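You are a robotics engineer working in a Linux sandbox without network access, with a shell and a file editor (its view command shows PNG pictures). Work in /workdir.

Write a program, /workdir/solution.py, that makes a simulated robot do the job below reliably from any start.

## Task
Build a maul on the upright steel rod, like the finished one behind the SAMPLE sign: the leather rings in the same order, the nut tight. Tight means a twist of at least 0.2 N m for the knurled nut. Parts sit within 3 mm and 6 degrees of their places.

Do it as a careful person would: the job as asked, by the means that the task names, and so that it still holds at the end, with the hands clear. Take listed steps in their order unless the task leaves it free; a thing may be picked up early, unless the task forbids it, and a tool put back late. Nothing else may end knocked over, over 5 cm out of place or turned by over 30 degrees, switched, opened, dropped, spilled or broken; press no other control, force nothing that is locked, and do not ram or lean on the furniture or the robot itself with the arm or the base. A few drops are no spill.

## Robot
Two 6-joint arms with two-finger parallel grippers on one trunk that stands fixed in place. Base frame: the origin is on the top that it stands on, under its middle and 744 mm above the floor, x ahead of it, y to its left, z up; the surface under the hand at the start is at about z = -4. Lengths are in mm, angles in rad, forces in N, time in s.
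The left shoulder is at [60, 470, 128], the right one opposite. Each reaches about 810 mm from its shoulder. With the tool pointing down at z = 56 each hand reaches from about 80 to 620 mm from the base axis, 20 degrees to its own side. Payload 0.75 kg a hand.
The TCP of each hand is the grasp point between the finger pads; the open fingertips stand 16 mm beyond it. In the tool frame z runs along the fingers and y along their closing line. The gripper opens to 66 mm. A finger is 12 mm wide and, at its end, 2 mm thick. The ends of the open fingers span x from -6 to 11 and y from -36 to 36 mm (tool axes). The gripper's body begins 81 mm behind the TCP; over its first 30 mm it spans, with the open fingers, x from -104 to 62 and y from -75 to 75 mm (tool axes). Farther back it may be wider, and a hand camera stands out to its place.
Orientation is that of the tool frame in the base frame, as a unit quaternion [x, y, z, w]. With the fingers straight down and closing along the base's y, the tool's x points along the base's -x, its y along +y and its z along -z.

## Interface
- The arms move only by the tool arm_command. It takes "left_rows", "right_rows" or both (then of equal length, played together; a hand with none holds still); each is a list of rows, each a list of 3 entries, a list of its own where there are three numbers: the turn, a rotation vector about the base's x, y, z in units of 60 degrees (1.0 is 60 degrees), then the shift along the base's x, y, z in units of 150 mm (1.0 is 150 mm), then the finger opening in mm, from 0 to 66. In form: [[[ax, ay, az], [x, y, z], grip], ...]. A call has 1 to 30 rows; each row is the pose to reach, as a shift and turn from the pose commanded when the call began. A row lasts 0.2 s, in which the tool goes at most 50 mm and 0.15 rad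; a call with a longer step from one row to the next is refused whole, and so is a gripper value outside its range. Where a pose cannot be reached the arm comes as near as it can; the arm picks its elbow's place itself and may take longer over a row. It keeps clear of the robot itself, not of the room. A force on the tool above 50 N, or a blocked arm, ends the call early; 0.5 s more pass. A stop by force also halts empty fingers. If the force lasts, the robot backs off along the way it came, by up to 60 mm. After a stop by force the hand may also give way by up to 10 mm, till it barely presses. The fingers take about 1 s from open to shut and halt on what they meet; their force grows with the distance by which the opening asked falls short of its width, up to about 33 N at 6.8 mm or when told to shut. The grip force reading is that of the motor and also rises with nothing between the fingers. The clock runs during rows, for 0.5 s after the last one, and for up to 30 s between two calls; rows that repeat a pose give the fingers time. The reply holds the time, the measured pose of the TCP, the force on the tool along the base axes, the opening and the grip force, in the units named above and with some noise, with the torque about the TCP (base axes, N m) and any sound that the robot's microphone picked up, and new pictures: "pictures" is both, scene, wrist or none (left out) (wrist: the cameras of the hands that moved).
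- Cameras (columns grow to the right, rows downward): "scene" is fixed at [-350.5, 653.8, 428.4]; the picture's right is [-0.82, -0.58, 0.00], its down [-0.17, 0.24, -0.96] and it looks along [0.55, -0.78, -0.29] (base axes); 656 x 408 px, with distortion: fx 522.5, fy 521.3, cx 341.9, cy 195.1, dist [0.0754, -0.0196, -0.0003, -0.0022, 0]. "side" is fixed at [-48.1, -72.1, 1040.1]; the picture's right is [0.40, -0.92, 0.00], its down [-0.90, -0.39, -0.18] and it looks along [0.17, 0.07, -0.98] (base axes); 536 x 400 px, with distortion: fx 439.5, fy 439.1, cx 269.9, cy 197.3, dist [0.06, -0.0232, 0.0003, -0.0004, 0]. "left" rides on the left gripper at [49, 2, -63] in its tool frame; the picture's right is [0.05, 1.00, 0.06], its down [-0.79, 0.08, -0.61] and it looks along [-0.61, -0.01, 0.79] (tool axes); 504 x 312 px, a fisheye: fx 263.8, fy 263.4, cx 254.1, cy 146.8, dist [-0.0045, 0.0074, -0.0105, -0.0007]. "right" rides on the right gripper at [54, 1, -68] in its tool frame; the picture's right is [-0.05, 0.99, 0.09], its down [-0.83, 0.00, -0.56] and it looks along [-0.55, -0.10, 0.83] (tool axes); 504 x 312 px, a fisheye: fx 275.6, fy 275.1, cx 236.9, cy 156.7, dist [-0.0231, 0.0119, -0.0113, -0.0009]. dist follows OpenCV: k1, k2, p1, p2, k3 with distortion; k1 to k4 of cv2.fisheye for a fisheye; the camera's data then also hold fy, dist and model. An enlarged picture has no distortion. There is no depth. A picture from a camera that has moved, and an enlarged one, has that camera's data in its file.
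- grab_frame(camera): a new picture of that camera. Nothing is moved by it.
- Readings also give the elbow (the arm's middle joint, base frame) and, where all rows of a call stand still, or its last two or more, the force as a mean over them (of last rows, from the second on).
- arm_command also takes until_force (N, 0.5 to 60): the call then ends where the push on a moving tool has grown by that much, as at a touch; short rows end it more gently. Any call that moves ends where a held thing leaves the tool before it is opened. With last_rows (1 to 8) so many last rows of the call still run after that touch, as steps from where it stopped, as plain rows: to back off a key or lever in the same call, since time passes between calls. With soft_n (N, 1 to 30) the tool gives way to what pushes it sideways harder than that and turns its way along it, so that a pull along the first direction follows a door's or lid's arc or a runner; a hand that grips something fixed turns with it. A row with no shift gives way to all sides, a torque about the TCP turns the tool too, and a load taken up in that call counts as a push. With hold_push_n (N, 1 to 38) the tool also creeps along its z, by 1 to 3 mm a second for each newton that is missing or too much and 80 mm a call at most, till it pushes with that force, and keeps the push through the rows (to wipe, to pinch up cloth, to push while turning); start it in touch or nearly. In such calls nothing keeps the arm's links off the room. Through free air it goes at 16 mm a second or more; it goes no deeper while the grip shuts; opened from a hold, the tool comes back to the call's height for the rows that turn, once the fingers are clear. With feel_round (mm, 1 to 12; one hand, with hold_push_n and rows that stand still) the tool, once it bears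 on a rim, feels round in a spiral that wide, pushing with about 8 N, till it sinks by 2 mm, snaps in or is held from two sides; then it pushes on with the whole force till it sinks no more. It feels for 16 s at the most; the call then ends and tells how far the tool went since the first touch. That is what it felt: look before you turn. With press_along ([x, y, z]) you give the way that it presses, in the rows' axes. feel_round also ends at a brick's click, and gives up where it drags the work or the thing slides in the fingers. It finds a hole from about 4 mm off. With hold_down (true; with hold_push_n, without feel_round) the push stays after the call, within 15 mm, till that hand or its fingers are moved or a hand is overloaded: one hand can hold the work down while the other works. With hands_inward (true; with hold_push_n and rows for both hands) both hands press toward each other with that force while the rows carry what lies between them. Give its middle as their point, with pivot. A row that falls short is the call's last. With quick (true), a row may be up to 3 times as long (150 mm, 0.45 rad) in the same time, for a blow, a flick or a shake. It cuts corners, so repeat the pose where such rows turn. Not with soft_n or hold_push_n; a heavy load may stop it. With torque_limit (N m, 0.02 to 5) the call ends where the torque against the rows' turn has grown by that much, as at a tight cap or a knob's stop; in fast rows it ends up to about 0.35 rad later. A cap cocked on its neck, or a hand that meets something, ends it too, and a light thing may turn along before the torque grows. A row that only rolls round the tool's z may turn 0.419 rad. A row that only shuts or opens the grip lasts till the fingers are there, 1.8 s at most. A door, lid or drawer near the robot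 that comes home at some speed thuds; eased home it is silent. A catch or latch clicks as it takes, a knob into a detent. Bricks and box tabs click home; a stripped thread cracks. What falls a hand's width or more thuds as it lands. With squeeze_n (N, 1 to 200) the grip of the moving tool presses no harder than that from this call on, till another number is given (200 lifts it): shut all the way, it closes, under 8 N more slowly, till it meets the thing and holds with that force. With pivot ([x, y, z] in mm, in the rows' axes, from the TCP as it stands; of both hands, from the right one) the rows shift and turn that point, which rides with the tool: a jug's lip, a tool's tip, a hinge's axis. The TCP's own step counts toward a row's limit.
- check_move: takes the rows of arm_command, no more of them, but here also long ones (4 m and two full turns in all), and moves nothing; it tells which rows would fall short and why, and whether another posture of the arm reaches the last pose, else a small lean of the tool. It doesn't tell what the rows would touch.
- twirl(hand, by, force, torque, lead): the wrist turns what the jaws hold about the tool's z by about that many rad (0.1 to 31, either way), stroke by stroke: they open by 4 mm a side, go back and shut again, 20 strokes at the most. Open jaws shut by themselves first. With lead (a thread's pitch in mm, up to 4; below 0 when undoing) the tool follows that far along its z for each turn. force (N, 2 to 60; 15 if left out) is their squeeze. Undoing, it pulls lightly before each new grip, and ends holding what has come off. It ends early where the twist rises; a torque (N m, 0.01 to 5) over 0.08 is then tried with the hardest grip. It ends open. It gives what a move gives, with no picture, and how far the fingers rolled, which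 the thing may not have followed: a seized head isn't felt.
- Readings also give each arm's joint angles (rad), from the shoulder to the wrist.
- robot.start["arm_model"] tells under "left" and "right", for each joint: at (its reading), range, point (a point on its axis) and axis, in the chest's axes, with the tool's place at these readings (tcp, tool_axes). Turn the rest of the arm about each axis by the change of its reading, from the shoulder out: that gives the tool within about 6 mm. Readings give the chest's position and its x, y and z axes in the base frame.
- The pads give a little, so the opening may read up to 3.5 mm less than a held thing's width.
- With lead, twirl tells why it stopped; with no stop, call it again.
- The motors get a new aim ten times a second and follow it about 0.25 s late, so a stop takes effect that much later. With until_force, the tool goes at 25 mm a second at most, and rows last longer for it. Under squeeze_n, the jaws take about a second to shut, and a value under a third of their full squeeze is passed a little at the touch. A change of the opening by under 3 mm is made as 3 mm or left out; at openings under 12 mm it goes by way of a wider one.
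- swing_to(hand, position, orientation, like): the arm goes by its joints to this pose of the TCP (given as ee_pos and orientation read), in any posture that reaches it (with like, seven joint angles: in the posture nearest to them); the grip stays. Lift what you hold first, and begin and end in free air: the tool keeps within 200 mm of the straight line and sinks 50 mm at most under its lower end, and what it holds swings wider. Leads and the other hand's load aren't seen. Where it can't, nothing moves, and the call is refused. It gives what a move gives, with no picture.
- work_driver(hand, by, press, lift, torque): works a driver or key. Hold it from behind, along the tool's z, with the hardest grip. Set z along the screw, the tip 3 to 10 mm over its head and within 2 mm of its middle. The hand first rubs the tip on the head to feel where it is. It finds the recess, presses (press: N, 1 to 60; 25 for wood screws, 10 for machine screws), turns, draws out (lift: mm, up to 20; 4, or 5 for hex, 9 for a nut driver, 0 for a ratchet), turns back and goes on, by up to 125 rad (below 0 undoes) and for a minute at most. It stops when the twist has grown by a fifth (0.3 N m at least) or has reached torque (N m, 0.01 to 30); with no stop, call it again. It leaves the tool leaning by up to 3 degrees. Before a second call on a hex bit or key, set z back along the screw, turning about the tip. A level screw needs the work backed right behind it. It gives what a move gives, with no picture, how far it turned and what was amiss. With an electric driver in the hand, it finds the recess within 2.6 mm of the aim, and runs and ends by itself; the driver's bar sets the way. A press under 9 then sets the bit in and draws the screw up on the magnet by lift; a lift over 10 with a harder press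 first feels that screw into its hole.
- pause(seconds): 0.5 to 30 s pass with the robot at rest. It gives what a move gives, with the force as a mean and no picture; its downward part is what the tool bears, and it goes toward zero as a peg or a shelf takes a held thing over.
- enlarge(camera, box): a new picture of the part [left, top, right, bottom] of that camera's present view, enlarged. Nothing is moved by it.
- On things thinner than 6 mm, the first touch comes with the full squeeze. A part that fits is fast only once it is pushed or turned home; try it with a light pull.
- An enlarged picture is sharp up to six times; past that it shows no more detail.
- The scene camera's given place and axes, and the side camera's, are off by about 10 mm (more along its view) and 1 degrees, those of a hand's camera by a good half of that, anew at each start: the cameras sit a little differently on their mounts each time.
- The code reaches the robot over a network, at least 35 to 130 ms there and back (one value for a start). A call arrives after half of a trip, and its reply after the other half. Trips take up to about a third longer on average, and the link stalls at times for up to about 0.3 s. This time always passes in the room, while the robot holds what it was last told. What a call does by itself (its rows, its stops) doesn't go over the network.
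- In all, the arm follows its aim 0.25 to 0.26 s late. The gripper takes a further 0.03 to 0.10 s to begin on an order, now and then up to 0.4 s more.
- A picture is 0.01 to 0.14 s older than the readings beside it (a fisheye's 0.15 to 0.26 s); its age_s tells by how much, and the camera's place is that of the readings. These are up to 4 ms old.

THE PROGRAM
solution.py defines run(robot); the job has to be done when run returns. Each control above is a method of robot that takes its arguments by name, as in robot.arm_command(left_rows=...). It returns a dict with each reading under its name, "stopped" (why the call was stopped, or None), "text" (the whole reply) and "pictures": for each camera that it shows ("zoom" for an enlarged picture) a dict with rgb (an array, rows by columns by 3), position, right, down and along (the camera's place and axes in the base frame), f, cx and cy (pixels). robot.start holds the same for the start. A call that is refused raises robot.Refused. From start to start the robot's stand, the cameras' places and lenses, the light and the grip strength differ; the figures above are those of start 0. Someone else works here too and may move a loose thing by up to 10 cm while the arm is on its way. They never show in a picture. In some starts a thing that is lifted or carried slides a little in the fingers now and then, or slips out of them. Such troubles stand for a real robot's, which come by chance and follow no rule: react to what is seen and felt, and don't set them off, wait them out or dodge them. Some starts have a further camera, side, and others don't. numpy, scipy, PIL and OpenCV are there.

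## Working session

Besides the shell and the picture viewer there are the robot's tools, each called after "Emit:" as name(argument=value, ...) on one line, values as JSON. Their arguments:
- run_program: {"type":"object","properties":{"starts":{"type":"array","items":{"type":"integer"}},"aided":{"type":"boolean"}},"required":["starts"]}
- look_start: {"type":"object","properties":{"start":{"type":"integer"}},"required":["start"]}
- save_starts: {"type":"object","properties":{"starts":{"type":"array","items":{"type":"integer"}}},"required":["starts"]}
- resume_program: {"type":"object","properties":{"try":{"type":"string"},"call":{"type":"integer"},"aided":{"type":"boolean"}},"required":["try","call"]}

Start 0 reads:
time: 0.0
left_ee_pos: [292.9, 198.7, 317.6]
left_orientation: [0.001, 1.0, 0.005, -0.004]
left_ft_force: [-1.2, -0.6, 0.4]
left_ft_torque: [0.0, -0.01, -0.01]
left_opening: 66.0
left_grip_force: 0.0
left_joint angles: [0.86, 0.052, 0.0, 1.204, 0.0, 1.901, 0.859]
left_elbow: [108.9, 413.1, 425.0]
right_ee_pos: [283.6, -52.4, 293.0]
right_orientation: [-0.003, 1.0, -0.008, -0.004]
right_ft_force: [1.8, 2.2, 1.7]
right_ft_torque: [-0.06, 0.03, -0.03]
right_opening: 66.0
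right_grip_force: 0.1
right_joint angles: [1.079, 0.592, 0.0, 0.459, 0.002, 2.108, 1.073]
right_elbow: [163.0, -279.2, 344.1]
chest position: [-0.1, -0.1, 128.0]
chest axes: [[1.0, 0.0, 0.0], [0.0, 1.0, 0.0], [0.0, 0.0, 1.0]]
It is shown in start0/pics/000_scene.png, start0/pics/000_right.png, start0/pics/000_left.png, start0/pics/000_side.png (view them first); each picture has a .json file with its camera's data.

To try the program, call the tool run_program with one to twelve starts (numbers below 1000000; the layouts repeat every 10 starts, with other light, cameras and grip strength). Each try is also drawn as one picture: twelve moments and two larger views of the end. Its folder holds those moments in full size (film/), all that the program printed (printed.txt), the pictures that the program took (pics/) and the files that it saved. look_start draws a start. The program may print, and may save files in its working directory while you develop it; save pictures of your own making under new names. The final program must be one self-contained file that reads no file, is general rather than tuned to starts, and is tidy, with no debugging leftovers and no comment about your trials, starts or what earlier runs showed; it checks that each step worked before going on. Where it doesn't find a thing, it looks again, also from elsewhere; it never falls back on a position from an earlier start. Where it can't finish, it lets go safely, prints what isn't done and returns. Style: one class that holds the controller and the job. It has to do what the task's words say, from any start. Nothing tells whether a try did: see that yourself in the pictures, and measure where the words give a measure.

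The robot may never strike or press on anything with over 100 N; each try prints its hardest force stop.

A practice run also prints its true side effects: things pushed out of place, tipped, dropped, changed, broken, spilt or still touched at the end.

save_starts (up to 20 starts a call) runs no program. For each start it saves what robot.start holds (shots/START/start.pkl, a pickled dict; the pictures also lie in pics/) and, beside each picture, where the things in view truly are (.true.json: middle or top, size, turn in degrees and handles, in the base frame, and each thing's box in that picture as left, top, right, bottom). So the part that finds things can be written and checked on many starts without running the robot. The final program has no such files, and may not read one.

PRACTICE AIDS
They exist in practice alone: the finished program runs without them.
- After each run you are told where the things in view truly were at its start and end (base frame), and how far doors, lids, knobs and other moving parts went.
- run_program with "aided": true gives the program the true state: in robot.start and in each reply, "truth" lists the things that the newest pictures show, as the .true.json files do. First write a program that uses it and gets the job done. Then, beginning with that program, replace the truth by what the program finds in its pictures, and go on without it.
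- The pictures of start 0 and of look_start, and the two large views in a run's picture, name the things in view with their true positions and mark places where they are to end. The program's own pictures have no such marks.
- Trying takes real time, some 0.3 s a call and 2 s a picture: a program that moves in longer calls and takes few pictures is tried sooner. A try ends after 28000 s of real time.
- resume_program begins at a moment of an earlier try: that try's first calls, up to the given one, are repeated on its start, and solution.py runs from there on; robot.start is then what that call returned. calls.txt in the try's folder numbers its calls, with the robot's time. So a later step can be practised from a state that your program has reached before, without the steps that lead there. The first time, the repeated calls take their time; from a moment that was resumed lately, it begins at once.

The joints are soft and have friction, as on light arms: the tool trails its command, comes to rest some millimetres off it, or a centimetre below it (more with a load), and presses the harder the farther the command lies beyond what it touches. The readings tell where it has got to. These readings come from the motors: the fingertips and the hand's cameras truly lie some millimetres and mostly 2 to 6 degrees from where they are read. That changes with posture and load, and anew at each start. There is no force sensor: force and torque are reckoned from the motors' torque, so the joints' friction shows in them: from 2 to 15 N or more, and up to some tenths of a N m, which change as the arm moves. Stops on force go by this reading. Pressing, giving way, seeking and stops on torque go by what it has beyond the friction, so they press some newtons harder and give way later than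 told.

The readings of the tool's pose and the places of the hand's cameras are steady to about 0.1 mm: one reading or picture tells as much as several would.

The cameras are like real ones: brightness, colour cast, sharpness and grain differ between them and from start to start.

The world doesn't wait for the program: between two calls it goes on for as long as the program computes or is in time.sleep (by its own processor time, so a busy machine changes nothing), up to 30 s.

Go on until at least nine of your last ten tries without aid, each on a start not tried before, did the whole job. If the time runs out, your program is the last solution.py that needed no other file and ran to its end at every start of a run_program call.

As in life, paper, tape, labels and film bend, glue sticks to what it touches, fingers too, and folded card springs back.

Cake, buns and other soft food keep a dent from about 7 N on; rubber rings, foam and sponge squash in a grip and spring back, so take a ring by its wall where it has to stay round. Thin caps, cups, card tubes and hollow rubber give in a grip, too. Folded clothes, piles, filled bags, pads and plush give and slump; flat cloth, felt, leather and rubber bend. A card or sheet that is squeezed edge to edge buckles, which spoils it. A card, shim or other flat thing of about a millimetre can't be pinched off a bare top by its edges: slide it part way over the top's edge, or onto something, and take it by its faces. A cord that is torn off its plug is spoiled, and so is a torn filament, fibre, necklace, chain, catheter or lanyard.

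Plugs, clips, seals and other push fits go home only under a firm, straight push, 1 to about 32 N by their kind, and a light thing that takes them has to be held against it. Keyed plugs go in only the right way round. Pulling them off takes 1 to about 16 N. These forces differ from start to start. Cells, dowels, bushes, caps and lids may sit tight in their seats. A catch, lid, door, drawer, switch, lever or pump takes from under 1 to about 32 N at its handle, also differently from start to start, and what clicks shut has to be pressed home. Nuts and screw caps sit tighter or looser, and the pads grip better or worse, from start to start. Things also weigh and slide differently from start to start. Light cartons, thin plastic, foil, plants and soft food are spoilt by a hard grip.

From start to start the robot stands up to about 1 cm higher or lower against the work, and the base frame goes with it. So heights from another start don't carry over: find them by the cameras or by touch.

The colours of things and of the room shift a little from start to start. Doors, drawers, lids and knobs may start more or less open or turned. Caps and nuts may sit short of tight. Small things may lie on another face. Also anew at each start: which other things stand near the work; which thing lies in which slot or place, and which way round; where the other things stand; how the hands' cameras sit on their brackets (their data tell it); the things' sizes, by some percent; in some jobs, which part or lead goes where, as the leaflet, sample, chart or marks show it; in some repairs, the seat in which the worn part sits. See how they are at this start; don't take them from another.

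```bash
cd /workdir && ls -laR . | head -50 && cat start0/pics/*.json; nproc; free -g; python3 -V
```

```text
.:
total 16
drwxr-xr-x  4 agent agent 4096 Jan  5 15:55 .
drwxr-xr-x 22 root  root  4096 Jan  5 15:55 ..
drwxr-xr-x  2 agent agent 4096 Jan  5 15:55 pics
drwxr-xr-x  3 agent agent 4096 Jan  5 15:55 start0

./pics:
total 8
drwxr-xr-x 2 agent agent 4096 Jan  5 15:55 .
drwxr-xr-x 4 agent agent 4096 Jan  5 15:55 ..

./start0:
total 12
drwxr-xr-x 3 agent agent 4096 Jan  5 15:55 .
drwxr-xr-x 4 agent agent 4096 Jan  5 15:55 ..
drwxr-xr-x 2 agent agent 4096 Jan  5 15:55 pics

./start0/pics:
total 1104
drwxr-xr-x 2 agent agent   4096 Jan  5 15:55 .
drwxr-xr-x 3 agent agent   4096 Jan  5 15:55 ..
-rw-r--r-- 1 agent agent    273 Jan  1  1970 000_left.json
-rw-r--r-- 1 agent agent 213928 Jan  1  1970 000_left.png
-rw-r--r-- 1 agent agent    273 Jan  1  1970 000_right.json
-rw-r--r-- 1 agent agent 201096 Jan  1  1970 000_right.png
-rw-r--r-- 1 agent agent    277 Jan  1  1970 000_scene.json
-rw-r--r-- 1 agent agent 369327 Jan  1  1970 000_scene.png
-rw-r--r-- 1 agent agent    273 Jan  1  1970 000_side.json
-rw-r--r-- 1 agent agent 310277 Jan  1  1970 000_side.png
{"position": [244.8, 199.3, 380.7], "right": [-0.053, 0.9975, -0.0466], "down": [0.7931, 0.0704, 0.605], "along": [0.6068, -0.0048, -0.7948], "f": 263.8, "cx": 254.1, "cy": 146.8, "fy": 263.4, "dist": [-0.0045, 0.0074, -0.0105, -0.0007], "model": "fisheye", "age_s": 0.225}{"position": [231.2, -50.7, 360.6], "right": [0.0477, 0.9936, -0.103], "down": [0.8364, 0.0166, 0.5479], "along": [0.5461, -0.1122, -0.8302], "f": 275.6, "cx": 236.9, "cy": 156.7, "fy": 275.1, "dist": [-0.0231, 0.0119, -0.0113, -0.0009], "model": "fisheye", "age_s": 0.197}{"position": [-350.5, 653.8, 428.4], "right": [-0.8157, -0.5784, 0.0], "down":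 [-0.1679, 0.2368, -0.9569], "along": [0.5535, -0.7806, -0.2903], "f": 522.5, "cx": 341.9, "cy": 195.1, "fy": 521.3, "dist": [0.0754, -0.0196, -0.0003, -0.0022, 0], "model": "radial", "age_s": 0.111}{"position": [-48.1, -72.1, 1040.1], "right": [0.3985, -0.9172, 0.0], "down": [-0.9014, -0.3917, -0.1844], "along": [0.1692, 0.0735, -0.9828], "f": 439.5, "cx": 269.9, "cy": 197.3, "fy": 439.1, "dist": [0.06, -0.0232, 0.0003, -0.0004, 0], "model": "radial", "age_s": 0.094}2
               total        used        free      shared  buff/cache   available
Mem:               3           0           3           0           0           3
Swap:              0           0           0
Python 3.13.15
```

View /workdir/start0/pics/000_scene.png

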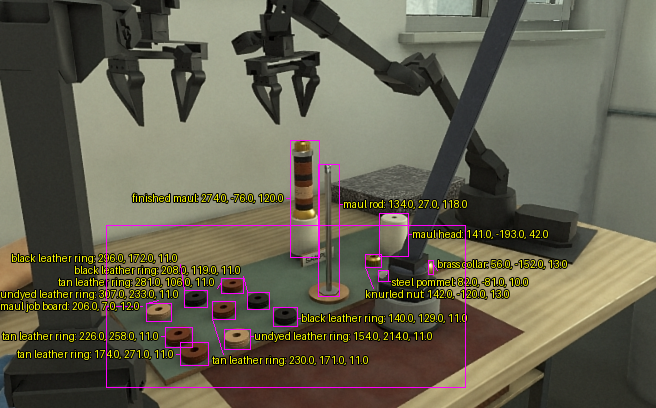

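View /workdir/start0/pics/000_right.png

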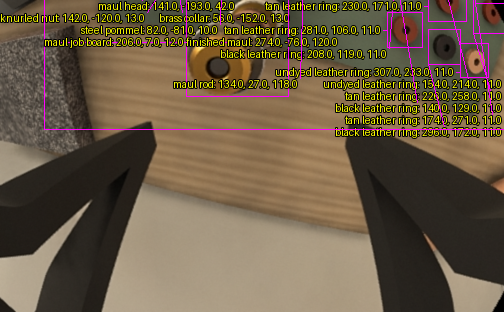

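View /workdir/start0/pics/000_left.png

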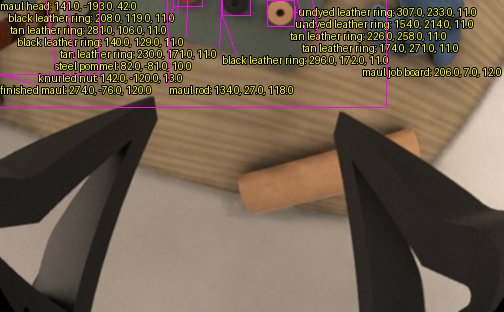

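View /workdir/start0/pics/000_side.png

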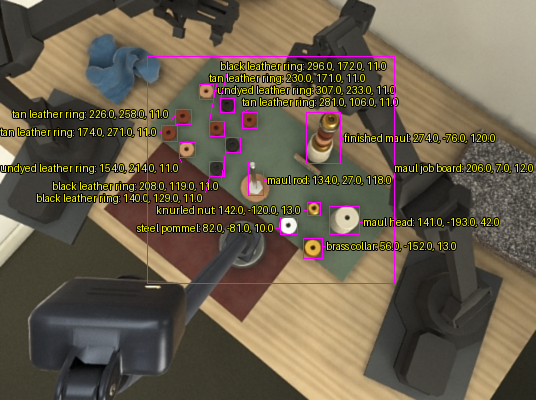

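Emit:
save_starts(starts=[0,1,2,3,4,5,6,7,8,9,10,11,12,13,14,15,16,17,18,19])

```text
shots/0: start.pkl, pics/000_scene.true.json, pics/000_right.true.json, pics/000_left.true.json, pics/000_side.true.json
shots/1: start.pkl, pics/000_scene.true.json, pics/000_right.true.json, pics/000_left.true.json, pics/000_side.true.json
shots/2: start.pkl, pics/000_scene.true.json, pics/000_right.true.json, pics/000_left.true.json, pics/000_side.true.json
shots/3: start.pkl, pics/000_scene.true.json, pics/000_right.true.json, pics/000_left.true.json, pics/000_side.true.json
shots/4: start.pkl, pics/000_scene.true.json, pics/000_right.true.json, pics/000_left.true.json, pics/000_side.true.json
shots/5: start.pkl, pics/000_scene.true.json, pics/000_right.true.json, pics/000_left.true.json, pics/000_side.true.json
shots/6: start.pkl, pics/000_scene.true.json, pics/000_right.true.json, pics/000_left.true.json, pics/000_side.true.json
shots/7: start.pkl, pics/000_scene.true.json, pics/000_right.true.json, pics/000_left.true.json, pics/000_side.true.json
shots/8: start.pkl, pics/000_scene.true.json, pics/000_right.true.json, pics/000_left.true.json, pics/000_side.true.json
shots/9: start.pkl, pics/000_scene.true.json, pics/000_right.true.json, pics/000_left.true.json, pics/000_side.true.json
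shots/10: start.pkl, pics/000_scene.true.json, pics/000_right.true.json, pics/000_left.true.json, pics/000_side.true.json
shots/11: start.pkl, pics/000_scene.true.json, pics/000_right.true.json, pics/000_left.true.json, pics/000_side.true.json
shots/12: start.pkl, pics/000_scene.true.json, pics/000_right.true.json, pics/000_left.true.json, pics/000_side.true.json
shots/13: start.pkl, pics/000_scene.true.json, pics/000_right.true.json, pics/000_left.true.json, pics/000_side.true.json
shots/14: start.pkl, pics/000_scene.true.json, pics/000_right.true.json, pics/000_left.true.json, pics/000_side.true.json
shots/15: start.pkl, pics/000_scene.true.json, pics/000_right.true.json, pics/000_left.true.json, pics/000_side.true.json
shots/16: start.pkl, pics/000_scene.true.json, pics/000_right.true.json, pics/000_left.true.json, pics/000_side.true.json
shots/17: start.pkl, pics/000_scene.true.json, pics/000_right.true.json, pics/000_left.true.json, pics/000_side.true.json
shots/18: start.pkl, pics/000_scene.true.json, pics/000_right.true.json, pics/000_left.true.json, pics/000_side.true.json
shots/19: start.pkl, pics/000_scene.true.json, pics/000_right.true.json, pics/000_left.true.json, pics/000_side.true.json
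```

```bash
cd /workdir && ls -R shots | head -40; cat shots/0/pics/*scene.true.json
```

```text
shots:
0
1
10
11
12
13
14
15
16
17
18
19
2
3
4
5
6
7
8
9

shots/0:
pics
start.pkl

shots/0/pics:
000_left.json
000_left.png
000_left.true.json
000_right.json
000_right.png
000_right.true.json
000_scene.json
000_scene.png
000_scene.true.json
000_side.json
000_side.png
000_side.true.json

{"time_s": 0.0, "things": [{"name": "maul head", "centre": [141.0, -193.0, 42.0], "size": [57.0, 57.0, 74.0], "yaw": 124.0, "tilt": 0, "foot_top_z": [5.0, 79.0], "box": [379, 213, 408, 256]}, {"name": "brass collar", "centre": [56.0, -152.0, 13.0], "size": [44.0, 44.0, 16.0], "yaw": -1.0, "tilt": 0, "foot_top_z": [5.0, 21.0], "box": [428, 260, 433, 274]}, {"name": "black leather ring", "centre": [208.0, 119.0, 11.0], "size": [35.0, 35.0, 12.0], "yaw": -89.0, "tilt": 0, "foot_top_z": [5.0, 17.0], "box": [247, 292, 269, 309]}, {"name": "tan leather ring", "centre": [281.0, 106.0, 11.0], "size": [35.0, 35.0, 12.0], "yaw": 172.0, "tilt": 0, "foot_top_z": [5.0, 17.0], "box": [221, 278, 243, 293]}, {"name": "undyed leather ring", "centre": [307.0, 233.0, 11.0], "size": [35.0, 35.0, 12.0], "yaw": -13.0, "tilt": 0, "foot_top_z": [5.0, 17.0], "box": [146, 303, 171, 321]}, {"name": "undyed leather ring", "centre": [154.0, 214.0, 11.0], "size": [35.0, 35.0, 12.0], "yaw": 173.0, "tilt": 0, "foot_top_z": [5.0, 17.0], "box": [224, 329, 250, 349]}, {"name": "tan leather ring", "centre": [226.0, 258.0, 11.0], "size": [35.0, 35.0, 12.0], "yaw": 93.0, "tilt": 0, "foot_top_z": [5.0, 17.0], "box": [165, 327, 192, 347]}, {"name": "black leather ring", "centre": [140.0, 129.0, 11.0], "size": [35.0, 35.0, 12.0], "yaw": -125.0, "tilt": 0, "foot_top_z": [5.0, 17.0], "box": [273, 307, 297, 326]}, {"name": "tan leather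 ring", "centre": [174.0, 271.0, 11.0], "size": [35.0, 35.0, 12.0], "yaw": 37.0, "tilt": 0, "foot_top_z": [5.0, 17.0], "box": [180, 342, 208, 365]}, {"name": "tan leather ring", "centre": [230.0, 171.0, 11.0], "size": [35.0, 35.0, 12.0], "yaw": 113.0, "tilt": 0, "foot_top_z": [5.0, 17.0], "box": [212, 301, 235, 319]}, {"name": "black leather ring", "centre": [296.0, 172.0, 11.0], "size": [35.0, 35.0, 12.0], "yaw": -70.0, "tilt": 0, "foot_top_z": [5.0, 17.0], "box": [184, 290, 207, 307]}, {"name": "steel pommel", "centre": [82.0, -81.0, 10.0], "size": [40.0, 40.0, 10.0], "yaw": -57.0, "tilt": 0, "foot_top_z": [5.0, 15.0], "box": [378, 270, 388, 281]}, {"name": "knurled nut", "centre": [142.0, -120.0, 13.0], "size": [29.0, 29.0, 16.0], "yaw": 61.0, "tilt": 0, "foot_top_z": [5.0, 21.0], "box": [365, 254, 381, 267]}, {"name": "finished maul", "centre": [274.0, -76.0, 120.0], "size": [57.0, 57.0, 229.0], "yaw": -105.0, "tilt": 0, "foot_top_z": [5.0, 235.0], "box": [290, 140, 319, 257]}, {"name": "maul rod", "centre": [134.0, 27.0, 118.0], "size": [32.0, 37.0, 226.0], "yaw": -105.0, "tilt": 0, "foot_top_z": [5.0, 231.0], "box": [318, 164, 339, 296]}, {"name": "maul job board", "centre": [206.0, 7.0, 12.0], "size": [591.0, 243.0, 33.0], "yaw": -105.0, "tilt": 0, "foot_top_z": [-4.0, 28.0], "box": [106, 225, 465, 387]}]}
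```

```bash
cd /workdir && cat > /tmp/a.py <<'E'
import pickle,json,numpy as np,cv2,glob
s=pickle.load(open('shots/0/start.pkl','rb'))
for k,v in s.items():
    if k=='pictures':
        for c,p in v.items(): print(c,{a:(b if a!='rgb' else b.shape) for a,b in p.items()})
    else: print(k,':',v)
for i in range(20):
    s=pickle.load(open(f'shots/{i}/start.pkl','rb'))
    print('==',i,list(s['pictures']), s['left_ee_pos'],s['right_ee_pos'],s.get('chest position'))
    for c in s['pictures']:
        p=s['pictures'][c]; print('   ',c,p['rgb'].shape,p['position'],p['along'],p['f'],p.get('model'))
E
python3 /tmp/a.py
```

```text
stopped : None
text : time: 0.0
left_ee_pos: [292.9, 198.7, 317.6]
left_orientation: [0.001, 1.0, 0.005, -0.004]
left_ft_force: [-1.2, -0.6, 0.4]
left_ft_torque: [0.0, -0.01, -0.01]
left_opening: 66.0
left_grip_force: 0.0
left_joint angles: [0.86, 0.052, 0.0, 1.204, 0.0, 1.901, 0.859]
left_elbow: [108.9, 413.1, 425.0]
right_ee_pos: [283.6, -52.4, 293.0]
right_orientation: [-0.003, 1.0, -0.008, -0.004]
right_ft_force: [1.8, 2.2, 1.7]
right_ft_torque: [-0.06, 0.03, -0.03]
right_opening: 66.0
right_grip_force: 0.1
right_joint angles: [1.079, 0.592, 0.0, 0.459, 0.002, 2.108, 1.073]
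right_elbow: [163.0, -279.2, 344.1]
chest position: [-0.1, -0.1, 128.0]
chest axes: [[1.0, 0.0, 0.0], [0.0, 1.0, 0.0], [0.0, 0.0, 1.0]]
time : 0.0
left_ee_pos : [292.9, 198.7, 317.6]
left_orientation : [0.001, 1.0, 0.005, -0.004]
left_ft_force : [-1.2, -0.6, 0.4]
left_ft_torque : [0.0, -0.01, -0.01]
left_opening : 66.0
left_grip_force : 0.0
left_joint angles : [0.86, 0.052, 0.0, 1.204, 0.0, 1.901, 0.859]
left_elbow : [108.9, 413.1, 425.0]
right_ee_pos : [283.6, -52.4, 293.0]
right_orientation : [-0.003, 1.0, -0.008, -0.004]
right_ft_force : [1.8, 2.2, 1.7]
right_ft_torque : [-0.06, 0.03, -0.03]
right_opening : 66.0
right_grip_force : 0.1
right_joint angles : [1.079, 0.592, 0.0, 0.459, 0.002, 2.108, 1.073]
right_elbow : [163.0, -279.2, 344.1]
chest position : [-0.1, -0.1, 128.0]
chest axes : [[1.0, 0.0, 0.0], [0.0, 1.0, 0.0], [0.0, 0.0, 1.0]]
scene {'position': array([-350.5,  653.8,  428.4]), 'right': array([-0.8157, -0.5784,  0.    ]), 'down': array([-0.1679,  0.2368, -0.9569]), 'along': array([ 0.5535, -0.7806, -0.2903]), 'f': 522.5, 'cx': 341.9, 'cy': 195.1, 'fy': 521.3, 'dist': array([ 0.0754, -0.0196, -0.0003, -0.0022,  0.    ]), 'model': 'radial', 'age_s': 0.111, 'rgb': (408, 656, 3)}
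right {'position': array([231.2, -50.7, 360.6]), 'right': array([ 0.0477,  0.9936, -0.103 ]), 'down': array([0.8364, 0.0166, 0.5479]), 'along': array([ 0.5461, -0.1122, -0.8302]), 'f': 275.6, 'cx': 236.9, 'cy': 156.7, 'fy': 275.1, 'dist': array([-0.0231,  0.0119, -0.0113, -0.0009]), 'model': 'fisheye', 'age_s': 0.197, 'rgb': (312, 504, 3)}
left {'position': array([244.8, 199.3, 380.7]), 'right': array([-0.053 ,  0.9975, -0.0466]), 'down': array([0.7931, 0.0704, 0.605 ]), 'along': array([ 0.6068, -0.0048, -0.7948]), 'f': 263.8, 'cx': 254.1, 'cy': 146.8, 'fy': 263.4, 'dist': array([-0.0045,  0.0074, -0.0105, -0.0007]), 'model': 'fisheye', 'age_s': 0.225, 'rgb': (312, 504, 3)}
side {'position': array([ -48.1,  -72.1, 1040.1]), 'right': array([ 0.3985, -0.9172,  0.    ]), 'down': array([-0.9014, -0.3917, -0.1844]), 'along': array([ 0.1692,  0.0735, -0.9828]), 'f': 439.5, 'cx': 269.9, 'cy': 197.3, 'fy': 439.1, 'dist': array([ 0.06  , -0.0232,  0.0003, -0.0004,  0.    ]), 'model': 'radial', 'age_s': 0.094, 'rgb': (400, 536, 3)}
arm_model : {'left': {'at': [0.86115, 0.05236, 0.0, 1.2041, 0.0007, 1.89997, 0.85818], 'range': [[-3.05433, 3.05433], [-1.81514, 1.22173], [0.0, 0.0], [0.03491, 3.10669], [-3.05433, 3.05433], [-1.8326, 2.19911], [-3.05433, 3.05433]], 'point': [[60.0, 470.0, -48.0], [60.0, 470.0, 0.0], [60.0, 470.0, 0.0], [109.0, 413.0, 296.5], [232.9, 268.7, 358.3], [294.9, 196.6, 389.3], [293.8, 197.7, 284.5]], 'axis': [[0.0, 0.0, -1.0], [0.7586, 0.6516, 0.0], [0.0, 0.0, 0.0], [0.7586, 0.6516, 0.0], [-0.6197, 0.7214, -0.3092], [0.7587, 0.6515, -0.0006], [0.0101, -0.0108, 0.9999]], 'slides': [False, False, False, False, False, False, False], 'tcp': [292.9, 198.7, 189.5], 'tool_axes': [[-1.0, 0.0023, 0.0093], [0.0024, 0.9999, 0.0107], [-0.0093, 0.0108, -0.9999]]}, 'right':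 {'at': [1.07826, 0.59202, 0.0, 0.45937, 0.00175, 2.10818, 1.07285], 'range': [[-3.05433, 3.05433], [-1.81514, 1.22173], [0.0, 0.0], [0.03491, 3.10669], [-3.05433, 3.05433], [-1.8326, 2.19911], [-3.05433, 3.05433]], 'point': [[60.0, -470.0, -48.0], [60.0, -470.0, 0.0], [60.0, -470.0, 0.0], [162.5, -278.9, 215.8], [244.6, -126.0, 315.0], [285.6, -49.5, 364.7], [284.6, -51.0, 260.0]], 'axis': [[0.0, 0.0, 1.0], [-0.8812, 0.4728, 0.0], [0.0, 0.0, 0.0], [-0.8812, 0.4728, 0.0], [0.4104, 0.7649, 0.4965], [-0.8816, 0.472, 0.0015], [-0.0097, -0.0151, -0.9998]], 'slides': [False, False, False, False, False, False, False], 'tcp': [283.8, -52.5, 165.0], 'tool_axes': [[-0.9999, -0.0054, 0.009], [-0.0056, 0.9999, -0.015], [-0.0089, -0.0151, -0.9998]]}}
== 0 ['scene', 'right', 'left', 'side'] [292.9, 198.7, 317.6] [283.6, -52.4, 293.0] [-0.1, -0.1, 128.0]
    scene (408, 656, 3) [-350.5  653.8  428.4] [ 0.5535 -0.7806 -0.2903] 522.5 radial
    right (312, 504, 3) [231.2 -50.7 360.6] [ 0.5461 -0.1122 -0.8302] 275.6 fisheye
    left (312, 504, 3) [244.8 199.3 380.7] [ 0.6068 -0.0048 -0.7948] 263.8 fisheye
    side (400, 536, 3) [ -48.1  -72.1 1040.1] [ 0.1692  0.0735 -0.9828] 439.5 radial
== 1 ['scene', 'right', 'left', 'side'] [290.4, 201.7, 298.3] [282.1, -63.6, 297.2] [0.1, -0.1, 128.0]
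    scene (408, 656, 3) [-480.4  537.2  513.2] [ 0.6911 -0.6282 -0.3574] 544.5 radial
    right (312, 504, 3) [227.6 -59.6 363.7] [ 5.562e-01 -4.000e-04 -8.311e-01] 268.9 fisheye
    left (312, 504, 3) [245.8 192.2 362.5] [ 0.5287  0.017  -0.8487] 282.9 fisheye
    side (400, 536, 3) [ -19.2 -159.2 1057.2] [ 0.1113  0.1596 -0.9809] 421.4 radial
== 2 ['scene', 'right', 'left', 'side'] [396.5, 470.9, 275.7] [380.2, -405.4, 281.3] [-0.1, -0.1, 128.0]
    scene (408, 656, 3) [-307.  -713.9  370.5] [ 0.6393  0.7315 -0.2373] 499.0 radial
    right (312, 504, 3) [ 330.3 -397.1  348.9] [ 0.6053 -0.0791 -0.7921] 291.6 fisheye
    left (312, 504, 3) [352.5 470.3 340. ] [ 0.5744  0.0411 -0.8176] 266.4 fisheye
    side (400, 536, 3) [ 228.4  184.1 1157.9] [-0.1492 -0.2172 -0.9647] 523.4 radial
== 3 ['scene', 'right', 'left', 'side'] [286.9, 207.3, 296.5] [300.5, -469.8, 324.6] [0.1, 0.0, 128.1]
    scene (408, 656, 3) [-809.1  590.6  678.9] [ 0.7899 -0.4749 -0.388 ] 550.0 radial
    right (312, 504, 3) [ 254.4 -472.   388.2] [ 0.6193 -0.0017 -0.7852] 281.3 fisheye
    left (312, 504, 3) [240.2 204.4 359.1] [ 0.546  -0.0235 -0.8374] 281.3 fisheye
    side (400, 536, 3) [ -96.9 -262.  1054.9] [ 0.2504  0.2619 -0.9321] 513.3 radial
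== 4 ['scene', 'right', 'left', 'side'] [396.5, 469.7, 288.4] [298.6, -188.9, 292.3] [0.2, 0.2, 128.0]
    scene (408, 656, 3) [-384.5 -590.6  466.9] [ 0.6022  0.7103 -0.3644] 487.8 radial
    right (312, 504, 3) [ 244.4 -189.4  359.7] [ 0.5095 -0.0961 -0.8551] 287.3 fisheye
    left (312, 504, 3) [345.1 469.  351.8] [ 0.5756 -0.0297 -0.8172] 291.7 fisheye
    side (400, 536, 3) [-184.9  -25.1 1052. ] [ 0.3616  0.0488 -0.931 ] 477.1 radial
== 5 ['scene', 'right', 'left', 'side'] [267.8, 106.5, 291.0] [313.4, -161.7, 291.9] [0.3, -0.0, 127.8]
    scene (408, 656, 3) [-442.2  518.2  471.4] [ 0.6918 -0.6381 -0.3378] 535.2 radial
    right (312, 504, 3) [ 269.1 -153.8  356.8] [ 0.5823 -0.0448 -0.8118] 272.6 fisheye
    left (312, 504, 3) [220.6  98.1 356.2] [ 0.5119 -0.0207 -0.8588] 276.9 fisheye
    side (400, 536, 3) [  44.2 -133.5 1021.6] [ 0.0763  0.0868 -0.9933] 473.7 radial
== 6 ['scene', 'right', 'left', 'side'] [286.1, 41.7, 285.2] [289.7, -201.9, 282.9] [0.1, 0.1, 128.0]
    scene (408, 656, 3) [-251.  -762.   342.7] [ 0.4192  0.8859 -0.1984] 505.0 radial
    right (312, 504, 3) [ 245.8 -202.7  345.1] [ 0.6039 -0.0638 -0.7944] 282.4 fisheye
    left (312, 504, 3) [237.9  31.4 348.4] [ 0.6351  0.0138 -0.7724] 276.3 fisheye
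    side (400, 536, 3) [-69.  179.3 969. ] [ 0.1764 -0.2691 -0.9468] 450.1 radial
== 7 ['scene', 'right', 'left', 'side'] [388.6, 418.1, 291.8] [300.9, -470.4, 325.0] [0.1, -0.3, 128.2]
    scene (408, 656, 3) [-476.5  594.4  573.8] [ 0.6941 -0.5909 -0.4111] 555.5 radial
    right (312, 504, 3) [ 247.4 -474.   391. ] [ 0.6053 -0.1039 -0.7892] 276.4 fisheye
    left (312, 504, 3) [344.7 419.4 358. ] [ 0.588  -0.0203 -0.8086] 292.0 fisheye
    side (400, 536, 3) [ 170.6 -190.  1141. ] [-0.0192  0.2199 -0.9753] 507.3 radial
== 8 ['scene', 'right', 'left', 'side'] [396.0, 470.3, 273.8] [348.6, -310.2, 280.3] [0.0, -0.0, 128.0]
    scene (408, 656, 3) [-360.8 -585.3  373.1] [ 0.6844  0.6814 -0.2595] 463.2 radial
    right (312, 504, 3) [ 297.5 -311.5  342.3] [ 0.4982  0.0257 -0.8667] 276.1 fisheye
    left (312, 504, 3) [346.4 467.8 340. ] [ 0.6239  0.0245 -0.7811] 263.5 fisheye
    side (400, 536, 3) [-141.3  156.1 1036.5] [ 0.3395 -0.0697 -0.938 ] 447.7 radial
== 9 ['scene', 'right', 'left', 'side'] [300.1, 470.3, 324.6] [275.4, -221.4, 324.5] [-0.0, -0.1, 128.1]
    scene (408, 656, 3) [-458.3 -481.8  417.9] [ 0.7427  0.5951 -0.307 ] 494.6 radial
    right (312, 504, 3) [ 229.5 -223.5  388.9] [ 0.6303 -0.0731 -0.7729] 272.0 fisheye
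    left (312, 504, 3) [256.1 465.4 390.5] [ 0.5425  0.0192 -0.8398] 280.8 fisheye
    side (400, 536, 3) [  10.1  231.5 1058.9] [ 0.2168 -0.173  -0.9608] 423.8 radial
== 10 ['scene', 'right', 'left', 'side'] [287.8, 205.9, 294.1] [300.4, -469.9, 324.6] [0.2, -0.2, 127.9]
    scene (408, 656, 3) [-623.1  311.4  381.2] [ 0.8834 -0.4225 -0.203 ] 561.0 radial
    right (312, 504, 3) [ 254.6 -473.8  386.5] [ 0.5221 -0.0387 -0.8519] 292.6 fisheye
    left (312, 504, 3) [245.6 208.4 356.1] [ 0.5772  0.0877 -0.8119] 280.3 fisheye
    side (400, 536, 3) [ 220.5 -151.6 1097. ] [-0.1615  0.1451 -0.9762] 550.1 radial
== 11 ['scene', 'right', 'left', 'side'] [276.9, 220.1, 298.8] [300.5, -469.9, 325.2] [0.2, -0.2, 128.1]
    scene (408, 656, 3) [-282.3  653.6  476.9] [ 0.5209 -0.778  -0.3512] 503.8 radial
    right (312, 504, 3) [ 257.5 -469.7  386.7] [ 0.526  -0.0755 -0.8471] 274.7 fisheye
    left (312, 504, 3) [227.2 219.7 361.3] [ 0.4972  0.0584 -0.8656] 269.9 fisheye
    side (400, 536, 3) [  46.5 -162.8 1094.5] [ 0.0762  0.0379 -0.9964] 427.7 radial
== 12 ['scene', 'right', 'left', 'side'] [396.3, 470.5, 274.9] [358.7, -287.0, 281.1] [-0.3, -0.1, 127.9]
    scene (408, 656, 3) [-436.5 -487.1  366. ] [ 0.8035  0.5413 -0.2477] 465.9 radial
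    right (312, 504, 3) [ 312.8 -281.8  345.3] [ 0.5654  0.0064 -0.8248] 267.6 fisheye
    left (312, 504, 3) [345.  463.5 339.6] [ 0.5311 -0.0229 -0.847 ] 269.4 fisheye
    side (400, 536, 3) [  65.7  143.5 1074.8] [ 0.162  -0.0549 -0.9853] 430.2 radial
== 13 ['scene', 'right', 'left', 'side'] [300.2, 187.4, 326.3] [300.7, -469.7, 324.7] [-0.1, -0.1, 128.0]
    scene (408, 656, 3) [-355.8  605.4  557.2] [ 0.6058 -0.6672 -0.4334] 543.8 radial
    right (312, 504, 3) [ 254.9 -461.6  386.6] [ 0.6216 -0.0968 -0.7773] 283.0 fisheye
    left (312, 504, 3) [247.8 189.4 389.9] [ 0.5249  0.0059 -0.8511] 267.6 fisheye
    side (400, 536, 3) [ 167.6 -335.7 1071.5] [-0.0327  0.3242 -0.9454] 539.3 radial
== 14 ['scene', 'right', 'left', 'side'] [396.3, 469.9, 287.9] [295.9, -193.2, 291.8] [0.0, -0.1, 128.0]
    scene (408, 656, 3) [-304.4 -614.2  543.9] [ 0.5075  0.7223 -0.4698] 482.1 radial
    right (312, 504, 3) [ 244.6 -185.2  359.4] [ 0.5143 -0.0443 -0.8565] 279.0 fisheye
    left (312, 504, 3) [344.9 472.  356. ] [ 0.5937  0.087  -0.8   ] 293.4 fisheye
    side (400, 536, 3) [  11.6  118.  1110.8] [ 0.1182 -0.0228 -0.9927] 451.2 radial
== 15 ['scene', 'right', 'left', 'side'] [261.9, 121.5, 314.1] [265.2, -114.8, 313.7] [0.1, -0.1, 128.0]
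    scene (408, 656, 3) [-354.1  648.   440.5] [ 0.5862 -0.7524 -0.3004] 546.2 radial
    right (312, 504, 3) [ 216.1 -112.8  379. ] [ 0.555  -0.0912 -0.8268] 282.7 fisheye
    left (312, 504, 3) [211.9 112.2 378.8] [ 0.5553  0.0253 -0.8313] 267.5 fisheye
    side (400, 536, 3) [ -64.   193.5 1006.1] [ 0.2175 -0.2647 -0.9395] 544.7 radial
== 16 ['scene', 'right', 'left', 'side'] [278.3, 76.7, 302.0] [331.6, -253.8, 282.8] [-0.1, -0.3, 128.0]
    scene (408, 656, 3) [-267.5 -676.2  514.3] [ 0.4475  0.7874 -0.424 ] 488.7 radial
    right (312, 504, 3) [ 284.3 -252.3  346. ] [ 0.6233  0.0022 -0.782 ] 273.5 fisheye
    left (312, 504, 3) [224.7  71.6 369.3] [ 0.6325 -0.0115 -0.7744] 277.2 fisheye
    side (400, 536, 3) [  30.4 -361.7  939.2] [ 0.0216  0.3621 -0.9319] 508.7 radial
== 17 ['scene', 'right', 'left', 'side'] [330.1, 406.9, 292.2] [301.0, -470.7, 324.7] [0.2, -0.1, 128.1]
    scene (408, 656, 3) [-496.5  583.4  511.2] [ 0.7271 -0.5923 -0.347 ] 550.0 radial
    right (312, 504, 3) [ 250.6 -467.   392.5] [ 0.5987 -0.0135 -0.8009] 287.1 fisheye
    left (312, 504, 3) [281.3 399.4 357.6] [ 0.6208  0.0038 -0.7839] 278.1 fisheye
    side (400, 536, 3) [  96.5  -88.7 1146.2] [ 0.0624  0.0616 -0.9961] 316.2 radial
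== 18 ['scene', 'right', 'left', 'side'] [300.3, 469.9, 323.2] [282.9, -307.5, 329.2] [-0.0, 0.1, 128.0]
    scene (408, 656, 3) [-425.7 -559.5  344.5] [ 0.734   0.6459 -0.2099] 491.5 radial
    right (312, 504, 3) [ 233.5 -307.9  395.3] [ 0.4937 -0.0375 -0.8688] 270.2 fisheye
    left (312, 504, 3) [252.1 473.  386.9] [ 0.4871  0.0454 -0.8721] 265.7 fisheye
    side (400, 536, 3) [  88.5  144.7 1087.5] [ 0.0767 -0.0462 -0.996 ] 427.2 radial
== 19 ['scene', 'right', 'left', 'side'] [396.0, 470.5, 275.8] [323.3, -264.0, 282.2] [-0.1, 0.0, 128.0]
    scene (408, 656, 3) [-256.8 -632.1  380.6] [ 0.5553  0.782  -0.2831] 449.6 radial
    right (312, 504, 3) [ 271.9 -254.8  346.9] [ 0.5616 -0.0277 -0.827 ] 282.7 fisheye
    left (312, 504, 3) [353.  467.  340.8] [ 0.5356  0.0929 -0.8394] 273.1 fisheye
    side (400, 536, 3) [ 443.7  107.7 1043.9] [-0.3641 -0.1585 -0.9178] 524.1 radial
```

```bash
cd /workdir && cat > /tmp/b.py <<'E'
import pickle,json,numpy as np,cv2,glob
for i in range(20):
    T={}
    for f in glob.glob(f'shots/{i}/pics/*.true.json'):
        for t in json.load(open(f))['things']:
            T[(t['name'],tuple(t['centre']))]=t
    print('==',i)
    r=[t for t in T.values() if 'ring' in t['name']]
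    print('  rings',r[0]['size'],' '.join(f"{t['name'][0]}({t['centre'][0]:.0f},{t['centre'][1]:.0f})"+('T' if t['tilt'] else '') for t in r))
    print('  ',' | '.join(f"{t['name'].split()[-1]} {[int(x) for x in t['centre'][:2]]} {[int(x) for x in t['size']]}"+(f" z{t['foot_top_z']} yaw{t['yaw']}" if 'board' in t['name'] or 'rod' in t['name'] else '')+(f" TILT{t['tilt']}" if t['tilt'] else '') for t in sorted(T.values(),key=lambda t:t['name']) if 'ring' not in t['name']))
E
python3 /tmp/b.py
```

```text
== 0
  rings [35.0, 35.0, 12.0] b(208,119) t(281,106) u(307,233) u(154,214) t(226,258) b(140,129) t(174,271) t(230,171) b(296,172)
   collar [56, -152] [44, 44, 16] | maul [274, -76] [57, 57, 229] | nut [142, -120] [29, 29, 16] | head [141, -193] [57, 57, 74] | board [206, 7] [591, 243, 33] z[-4.0, 28.0] yaw-105.0 | rod [134, 27] [32, 37, 226] z[5.0, 231.0] yaw-105.0 | pommel [82, -81] [40, 40, 10]
== 1
  rings [35.0, 35.0, 12.0] b(179,191) t(183,255) u(323,232) u(299,95) t(255,228) b(156,131) t(255,154) t(230,93) b(305,144)
   collar [124, -179] [45, 45, 16] | maul [309, -86] [58, 58, 233] | nut [181, -136] [30, 30, 16] | head [179, -224] [58, 58, 75] | board [234, -6] [601, 247, 33] z[-2.0, 32.0] yaw-101.0 | rod [160, 8] [32, 37, 230] z[8.0, 238.0] yaw-101.0 | pommel [138, -98] [41, 41, 10]
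== 2
  rings [31.0, 31.0, 10.0] b(156,29) t(207,17) u(237,134) u(274,50) t(291,90) b(164,81) t(216,87) t(273,-9) b(170,134)Traceback (most recent call last):
  File "/tmp/b.py", line 10, in <module>
    print('  ',' | '.join(f"{t['name'].split()[-1]} {[int(x) for x in t['centre'][:2]]} {[int(x) for x in t['size']]}"+(f" z{t['foot_top_z']} yaw{t['yaw']}" if 'board' in t['name'] or 'rod' in t['name'] else '')+(f" TILT{t['tilt']}" if t['tilt'] else '') for t in sorted(T.values(),key=lambda t:t['name']) if 'ring' not in t['name']))
               ~~~~~~~~~~^^^^^^^^^^^^^^^^^^^^^^^^^^^^^^^^^^^^^^^^^^^^^^^^^^^^^^^^^^^^^^^^^^^^^^^^^^^^^^^^^^^^^^^^^^^^^^^^^^^^^^^^^^^^^^^^^^^^^^^^^^^^^^^^^^^^^^^^^^^^^^^^^^^^^^^^^^^^^^^^^^^^^^^^^^^^^^^^^^^^^^^^^^^^^^^^^^^^^^^^^^^^^^^^^^^^^^^^^^^^^^^^^^^^^^^^^^^^^^^^^^^^^^^^^^^^^^^^^^^^^^^^^^^^^^^^^^^^^^^^^^^^^^^^^^^^^^^^^^^^^^^^^^^^
  File "/tmp/b.py", line 10, in <genexpr>
    print('  ',' | '.join(f"{t['name'].split()[-1]} {[int(x) for x in t['centre'][:2]]} {[int(x) for x in t['size']]}"+(f" z{t['foot_top_z']} yaw{t['yaw']}" if 'board' in t['name'] or 'rod' in t['name'] else '')+(f" TILT{t['tilt']}" if t['tilt'] else '') for t in sorted(T.values(),key=lambda t:t['name']) if 'ring' not in t['name']))
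                                                                                                          ~^^^^^^^^
KeyError: 'size'
```

```bash
cd /workdir && mkdir -p dev && cat > dev/truth.py <<'E'
import pickle,json,numpy as np,cv2,glob
def truth(i):
    T={}
    for f in glob.glob(f'/workdir/shots/{i}/pics/*.true.json'):
        for t in json.load(open(f))['things']:
            T[(t['name'],tuple(t.get('centre',t.get('top',[0]))))]=t
    return list(T.values())
def start(i): return pickle.load(open(f'/workdir/shots/{i}/start.pkl','rb'))
if __name__=='__main__':
  for i in range(2,20):
    T=truth(i)
    print('==',i, [t for t in T if 'size' not in t][:1] if i==2 else [t['name'] for t in T if 'size' not in t])
    T=[t for t in T if 'size' in t]
    r=[t for t in T if 'ring' in t['name']]
    print('  rings',r[0]['size'][1:],' '.join(f"{t['name'][0]}({t['centre'][0]:.0f},{t['centre'][1]:.0f})"+('T' if t['tilt'] else '') for t in r))
    print('  ',' | '.join(f"{t['name'].split()[-1]} {[int(x) for x in t['centre'][:2]]} {[int(x) for x in t['size'][1:]]}"+(f" z{t['foot_top_z'][0]} yaw{t['yaw']}" if 'rod' in t['name'] else '')+(f" TILT{t['tilt']}" if t['tilt'] else '') for t in sorted(T,key=lambda t:t['name']) if 'ring' not in t['name']).replace(', ',','))
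E
python3 dev/truth.py
python3 - <<'E'
import cv2,numpy as np
ims=[cv2.imread(f'/workdir/shots/{i}/pics/000_scene.png') for i in range(1,10)]
cv2.imwrite('/tmp/m.png',np.vstack([np.hstack(ims[j*3:j*3+3]) for j in range(3)]))
ims=[cv2.imread(f'/workdir/shots/{i}/pics/000_side.png') for i in range(1,10)]
cv2.imwrite('/tmp/m2.png',np.vstack([np.hstack(ims[j*3:j*3+3]) for j in range(3)]))
E
```

```text
== 2 [{'name': 'blue flannel', 'centre': [273.0, 347.0, 12.0], 'corners': [[303.0, 266.0, 21.0], [316.0, 442.0, -7.0], [258.0, 448.0, 1.0], [171.0, 317.0, -6.0]], 'top_z': 47.0, 'own_corners': [[319.0, 330.0, -8.0], [254.0, 272.0, 1.0], [171.0, 317.0, -6.0], [303.0, 442.0, -8.0]], 'lies_open': 0.23, 'box': [109, -127, 282, -12]}]
  rings [31.0, 10.0] b(156,29) t(207,17) u(237,134) u(274,50) t(291,90) b(164,81) t(216,87) t(273,-9) b(170,134)
   collar [83,-237] [40,14] | maul [275,-162] [51,206] | slab [382,-658] [230,50] | nut [168,-173] [26,14] | head [156,-271] [51,66] | pommel [99,-187] [36,9]
== 3 []
  rings [35.0, 12.0] b(269,222) t(342,258) u(339,202) u(218,230) t(332,142) b(269,308) t(202,302) t(190,166) b(270,169)
   collar [130,-121] [45,16] | maul [343,-30] [58,233] | slab [435,-481] [230,50] | nut [230,-56] [30,16] | head [222,-178] [58,75] | rod [193,62] [37,230] z6.0 yaw-100.0 | pommel [156,-53] [41,10]
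== 4 ['blue flannel']
  rings [35.0, 12.0] b(195,15) t(140,46) u(222,156) u(219,66) t(297,124) b(287,70) t(158,91) t(161,182) b(256,-13)
   collar [88,-251] [44,16] | maul [269,-170] [57,228] | nut [172,-194] [29,16] | head [134,-293] [57,73] | rod [128,-71] [36,224] z4.0 yaw-104.0 | pommel [70,-178] [40,9]
== 5 []
  rings [34.0, 11.0] b(173,254) t(292,89) u(237,132) u(241,226) t(170,157) b(161,96) t(303,149) t(220,89) b(318,203)
   collar [115,-178] [43,15] | maul [301,-88] [55,223] | nut [199,-103] [28,15] | head [207,-216] [55,72] | board [228,-12] [236,32] | rod [158,2] [36,220] z5.0 yaw-101.0 | pommel [109,-88] [39,9]
== 6 []
  rings [32.0, 11.0] b(236,123) t(160,148) u(291,141) u(271,6) t(222,63) b(213,11) t(290,52) t(147,100) b(149,38)
   collar [102,-245] [41,15] | maul [274,-159] [53,213] | nut [168,-175] [27,15] | head [165,-283] [53,69] | board [207,-84] [225,30] | rod [140,-70] [34,210] z0.0 yaw-102.0 | pommel [89,-168] [37,9]
== 7 ['blue flannel']
  rings [35.0, 12.0] b(269,206) t(209,316) u(205,170) u(268,305) t(363,283) b(333,133) t(340,225) t(197,253) b(258,158)
   collar [147,-128] [45,16] | slab [456,-461] [230,50] | nut [219,-73] [29,16] | head [242,-164] [58,75] | hide [637,449] [341,75] | pommel [150,-38] [41,10]
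== 8 ['blue flannel']
  rings [31.0, 10.0] b(221,61) t(135,25) u(266,34) u(244,98) t(182,125) b(294,82) t(205,5) t(263,-16) b(160,73)
   collar [91,-239] [40,14] | maul [256,-172] [51,206] | nut [157,-196] [26,14] | head [147,-290] [51,66] | rod [130,-80] [33,203] z0.0 yaw-105.0 | pommel [88,-180] [36,9]
== 9 []
  rings [31.0, 10.0] b(221,50) t(285,111) u(144,56) u(127,-8) t(178,123) b(262,-18) t(276,48) t(207,-1) b(228,105)
   collar [93,-241] [39,14] | maul [259,-164] [50,203] | bottle [353,-375] [42,175] | nut [154,-204] [26,14] | head [163,-272] [50,65] | rod [134,-76] [32,200] z3.0 yaw-104.0 | pommel [82,-168] [36,8]
== 10 []
  rings [35.0, 12.0] b(208,119) t(281,106) u(307,233) u(154,214) t(226,258) b(140,129) t(174,271) t(230,171) b(296,172)
   collar [56,-152] [44,16] | maul [274,-76] [57,229] | slab [331,-534] [230,50] | nut [142,-120] [29,16] | head [141,-193] [57,74] | rod [134,27] [37,226] z5.0 yaw-105.0 | pommel [82,-81] [40,10]
== 11 ['blue flannel']
  rings [35.0, 12.0] b(179,191) t(183,255) u(323,231) u(299,95) t(255,228) b(156,131) t(255,154) t(230,93) b(305,144)
   collar [124,-179] [45,16] | slab [388,-532] [230,50] | nut [181,-136] [30,16] | head [179,-224] [58,75] | rod [160,8] [37,230] z8.0 yaw-101.0 | pommel [138,-98] [41,10]
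== 12 ['blue flannel']
  rings [31.0, 10.0] b(156,29) t(207,17) u(237,134) u(274,50) t(291,90) b(164,81) t(216,87) t(273,-9) b(170,134)
   collar [83,-237] [40,14] | maul [275,-162] [51,206] | nut [168,-173] [26,14] | head [156,-271] [51,66] | rod [145,-77] [33,203] z0.0 yaw-102.0 | pommel [99,-187] [36,9]
== 13 []
  rings [35.0, 12.0] b(269,222) t(342,258) u(339,202) u(218,230) t(332,142) b(269,308) t(202,302) t(190,166) b(270,169)
   collar [130,-121] [45,16] | maul [343,-30] [58,233] | slab [435,-481] [230,50] | nut [230,-56] [30,16] | head [222,-178] [58,75] | rod [193,62] [37,230] z6.0 yaw-100.0 | pommel [156,-53] [41,10]
== 14 ['blue flannel']
  rings [35.0, 12.0] b(195,15) t(140,46) u(222,156) u(219,66) t(297,124) b(287,70) t(158,91) t(161,182) b(256,-13)
   collar [88,-251] [44,16] | maul [269,-169] [57,228] | nut [172,-194] [29,16] | head [134,-293] [57,73] | rod [128,-71] [36,224] z4.0 yaw-103.0 | pommel [71,-178] [40,9]
== 15 []
  rings [34.0, 11.0] b(173,254) t(292,89) u(237,132) u(241,226) t(170,156) b(161,96) t(303,149) t(220,89) b(318,202)
   collar [115,-179] [43,15] | maul [301,-89] [55,223] | nut [199,-103] [28,15] | head [207,-216] [55,72] | board [228,-12] [236,32] | rod [158,2] [36,220] z5.0 yaw-101.0 | pommel [109,-89] [39,9]
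== 16 []
  rings [32.0, 11.0] b(236,123) t(160,148) u(291,141) u(271,6) t(222,63) b(213,11) t(290,52) t(147,100) b(149,38)
   collar [102,-245] [41,15] | maul [274,-159] [53,213] | nut [168,-175] [27,15] | head [165,-283] [53,69] | board [207,-84] [225,30] | rod [140,-70] [34,210] z0.0 yaw-102.0 | pommel [89,-168] [37,9]
== 17 ['blue flannel']
  rings [35.0, 12.0] b(269,206) t(209,316) u(205,170) u(268,305) t(363,283) b(333,133) t(340,225) t(197,253) b(258,158)
   collar [147,-128] [45,16] | slab [456,-461] [230,50] | nut [219,-73] [29,16] | head [242,-164] [58,75] | hide [637,449] [341,75] | pommel [150,-38] [41,10]
== 18 ['blue flannel']
  rings [31.0, 10.0] b(221,61) t(135,25) u(266,34) u(244,98) t(182,125) b(294,82) t(205,5) t(263,-16) b(160,73)
   collar [91,-239] [40,14] | maul [256,-172] [51,206] | nut [157,-196] [26,14] | head [147,-290] [51,66] | rod [130,-80] [33,203] z0.0 yaw-105.0 | pommel [88,-180] [36,9]
== 19 ['blue flannel']
  rings [31.0, 10.0] b(221,50) t(285,111) u(144,56) u(127,-8) t(178,123) b(262,-18) t(276,48) t(207,-1) b(228,105)
   collar [93,-241] [39,14] | maul [259,-164] [50,203] | bottle [353,-375] [42,175] | nut [154,-204] [26,14] | head [163,-272] [50,65] | pommel [82,-168] [36,8]
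```

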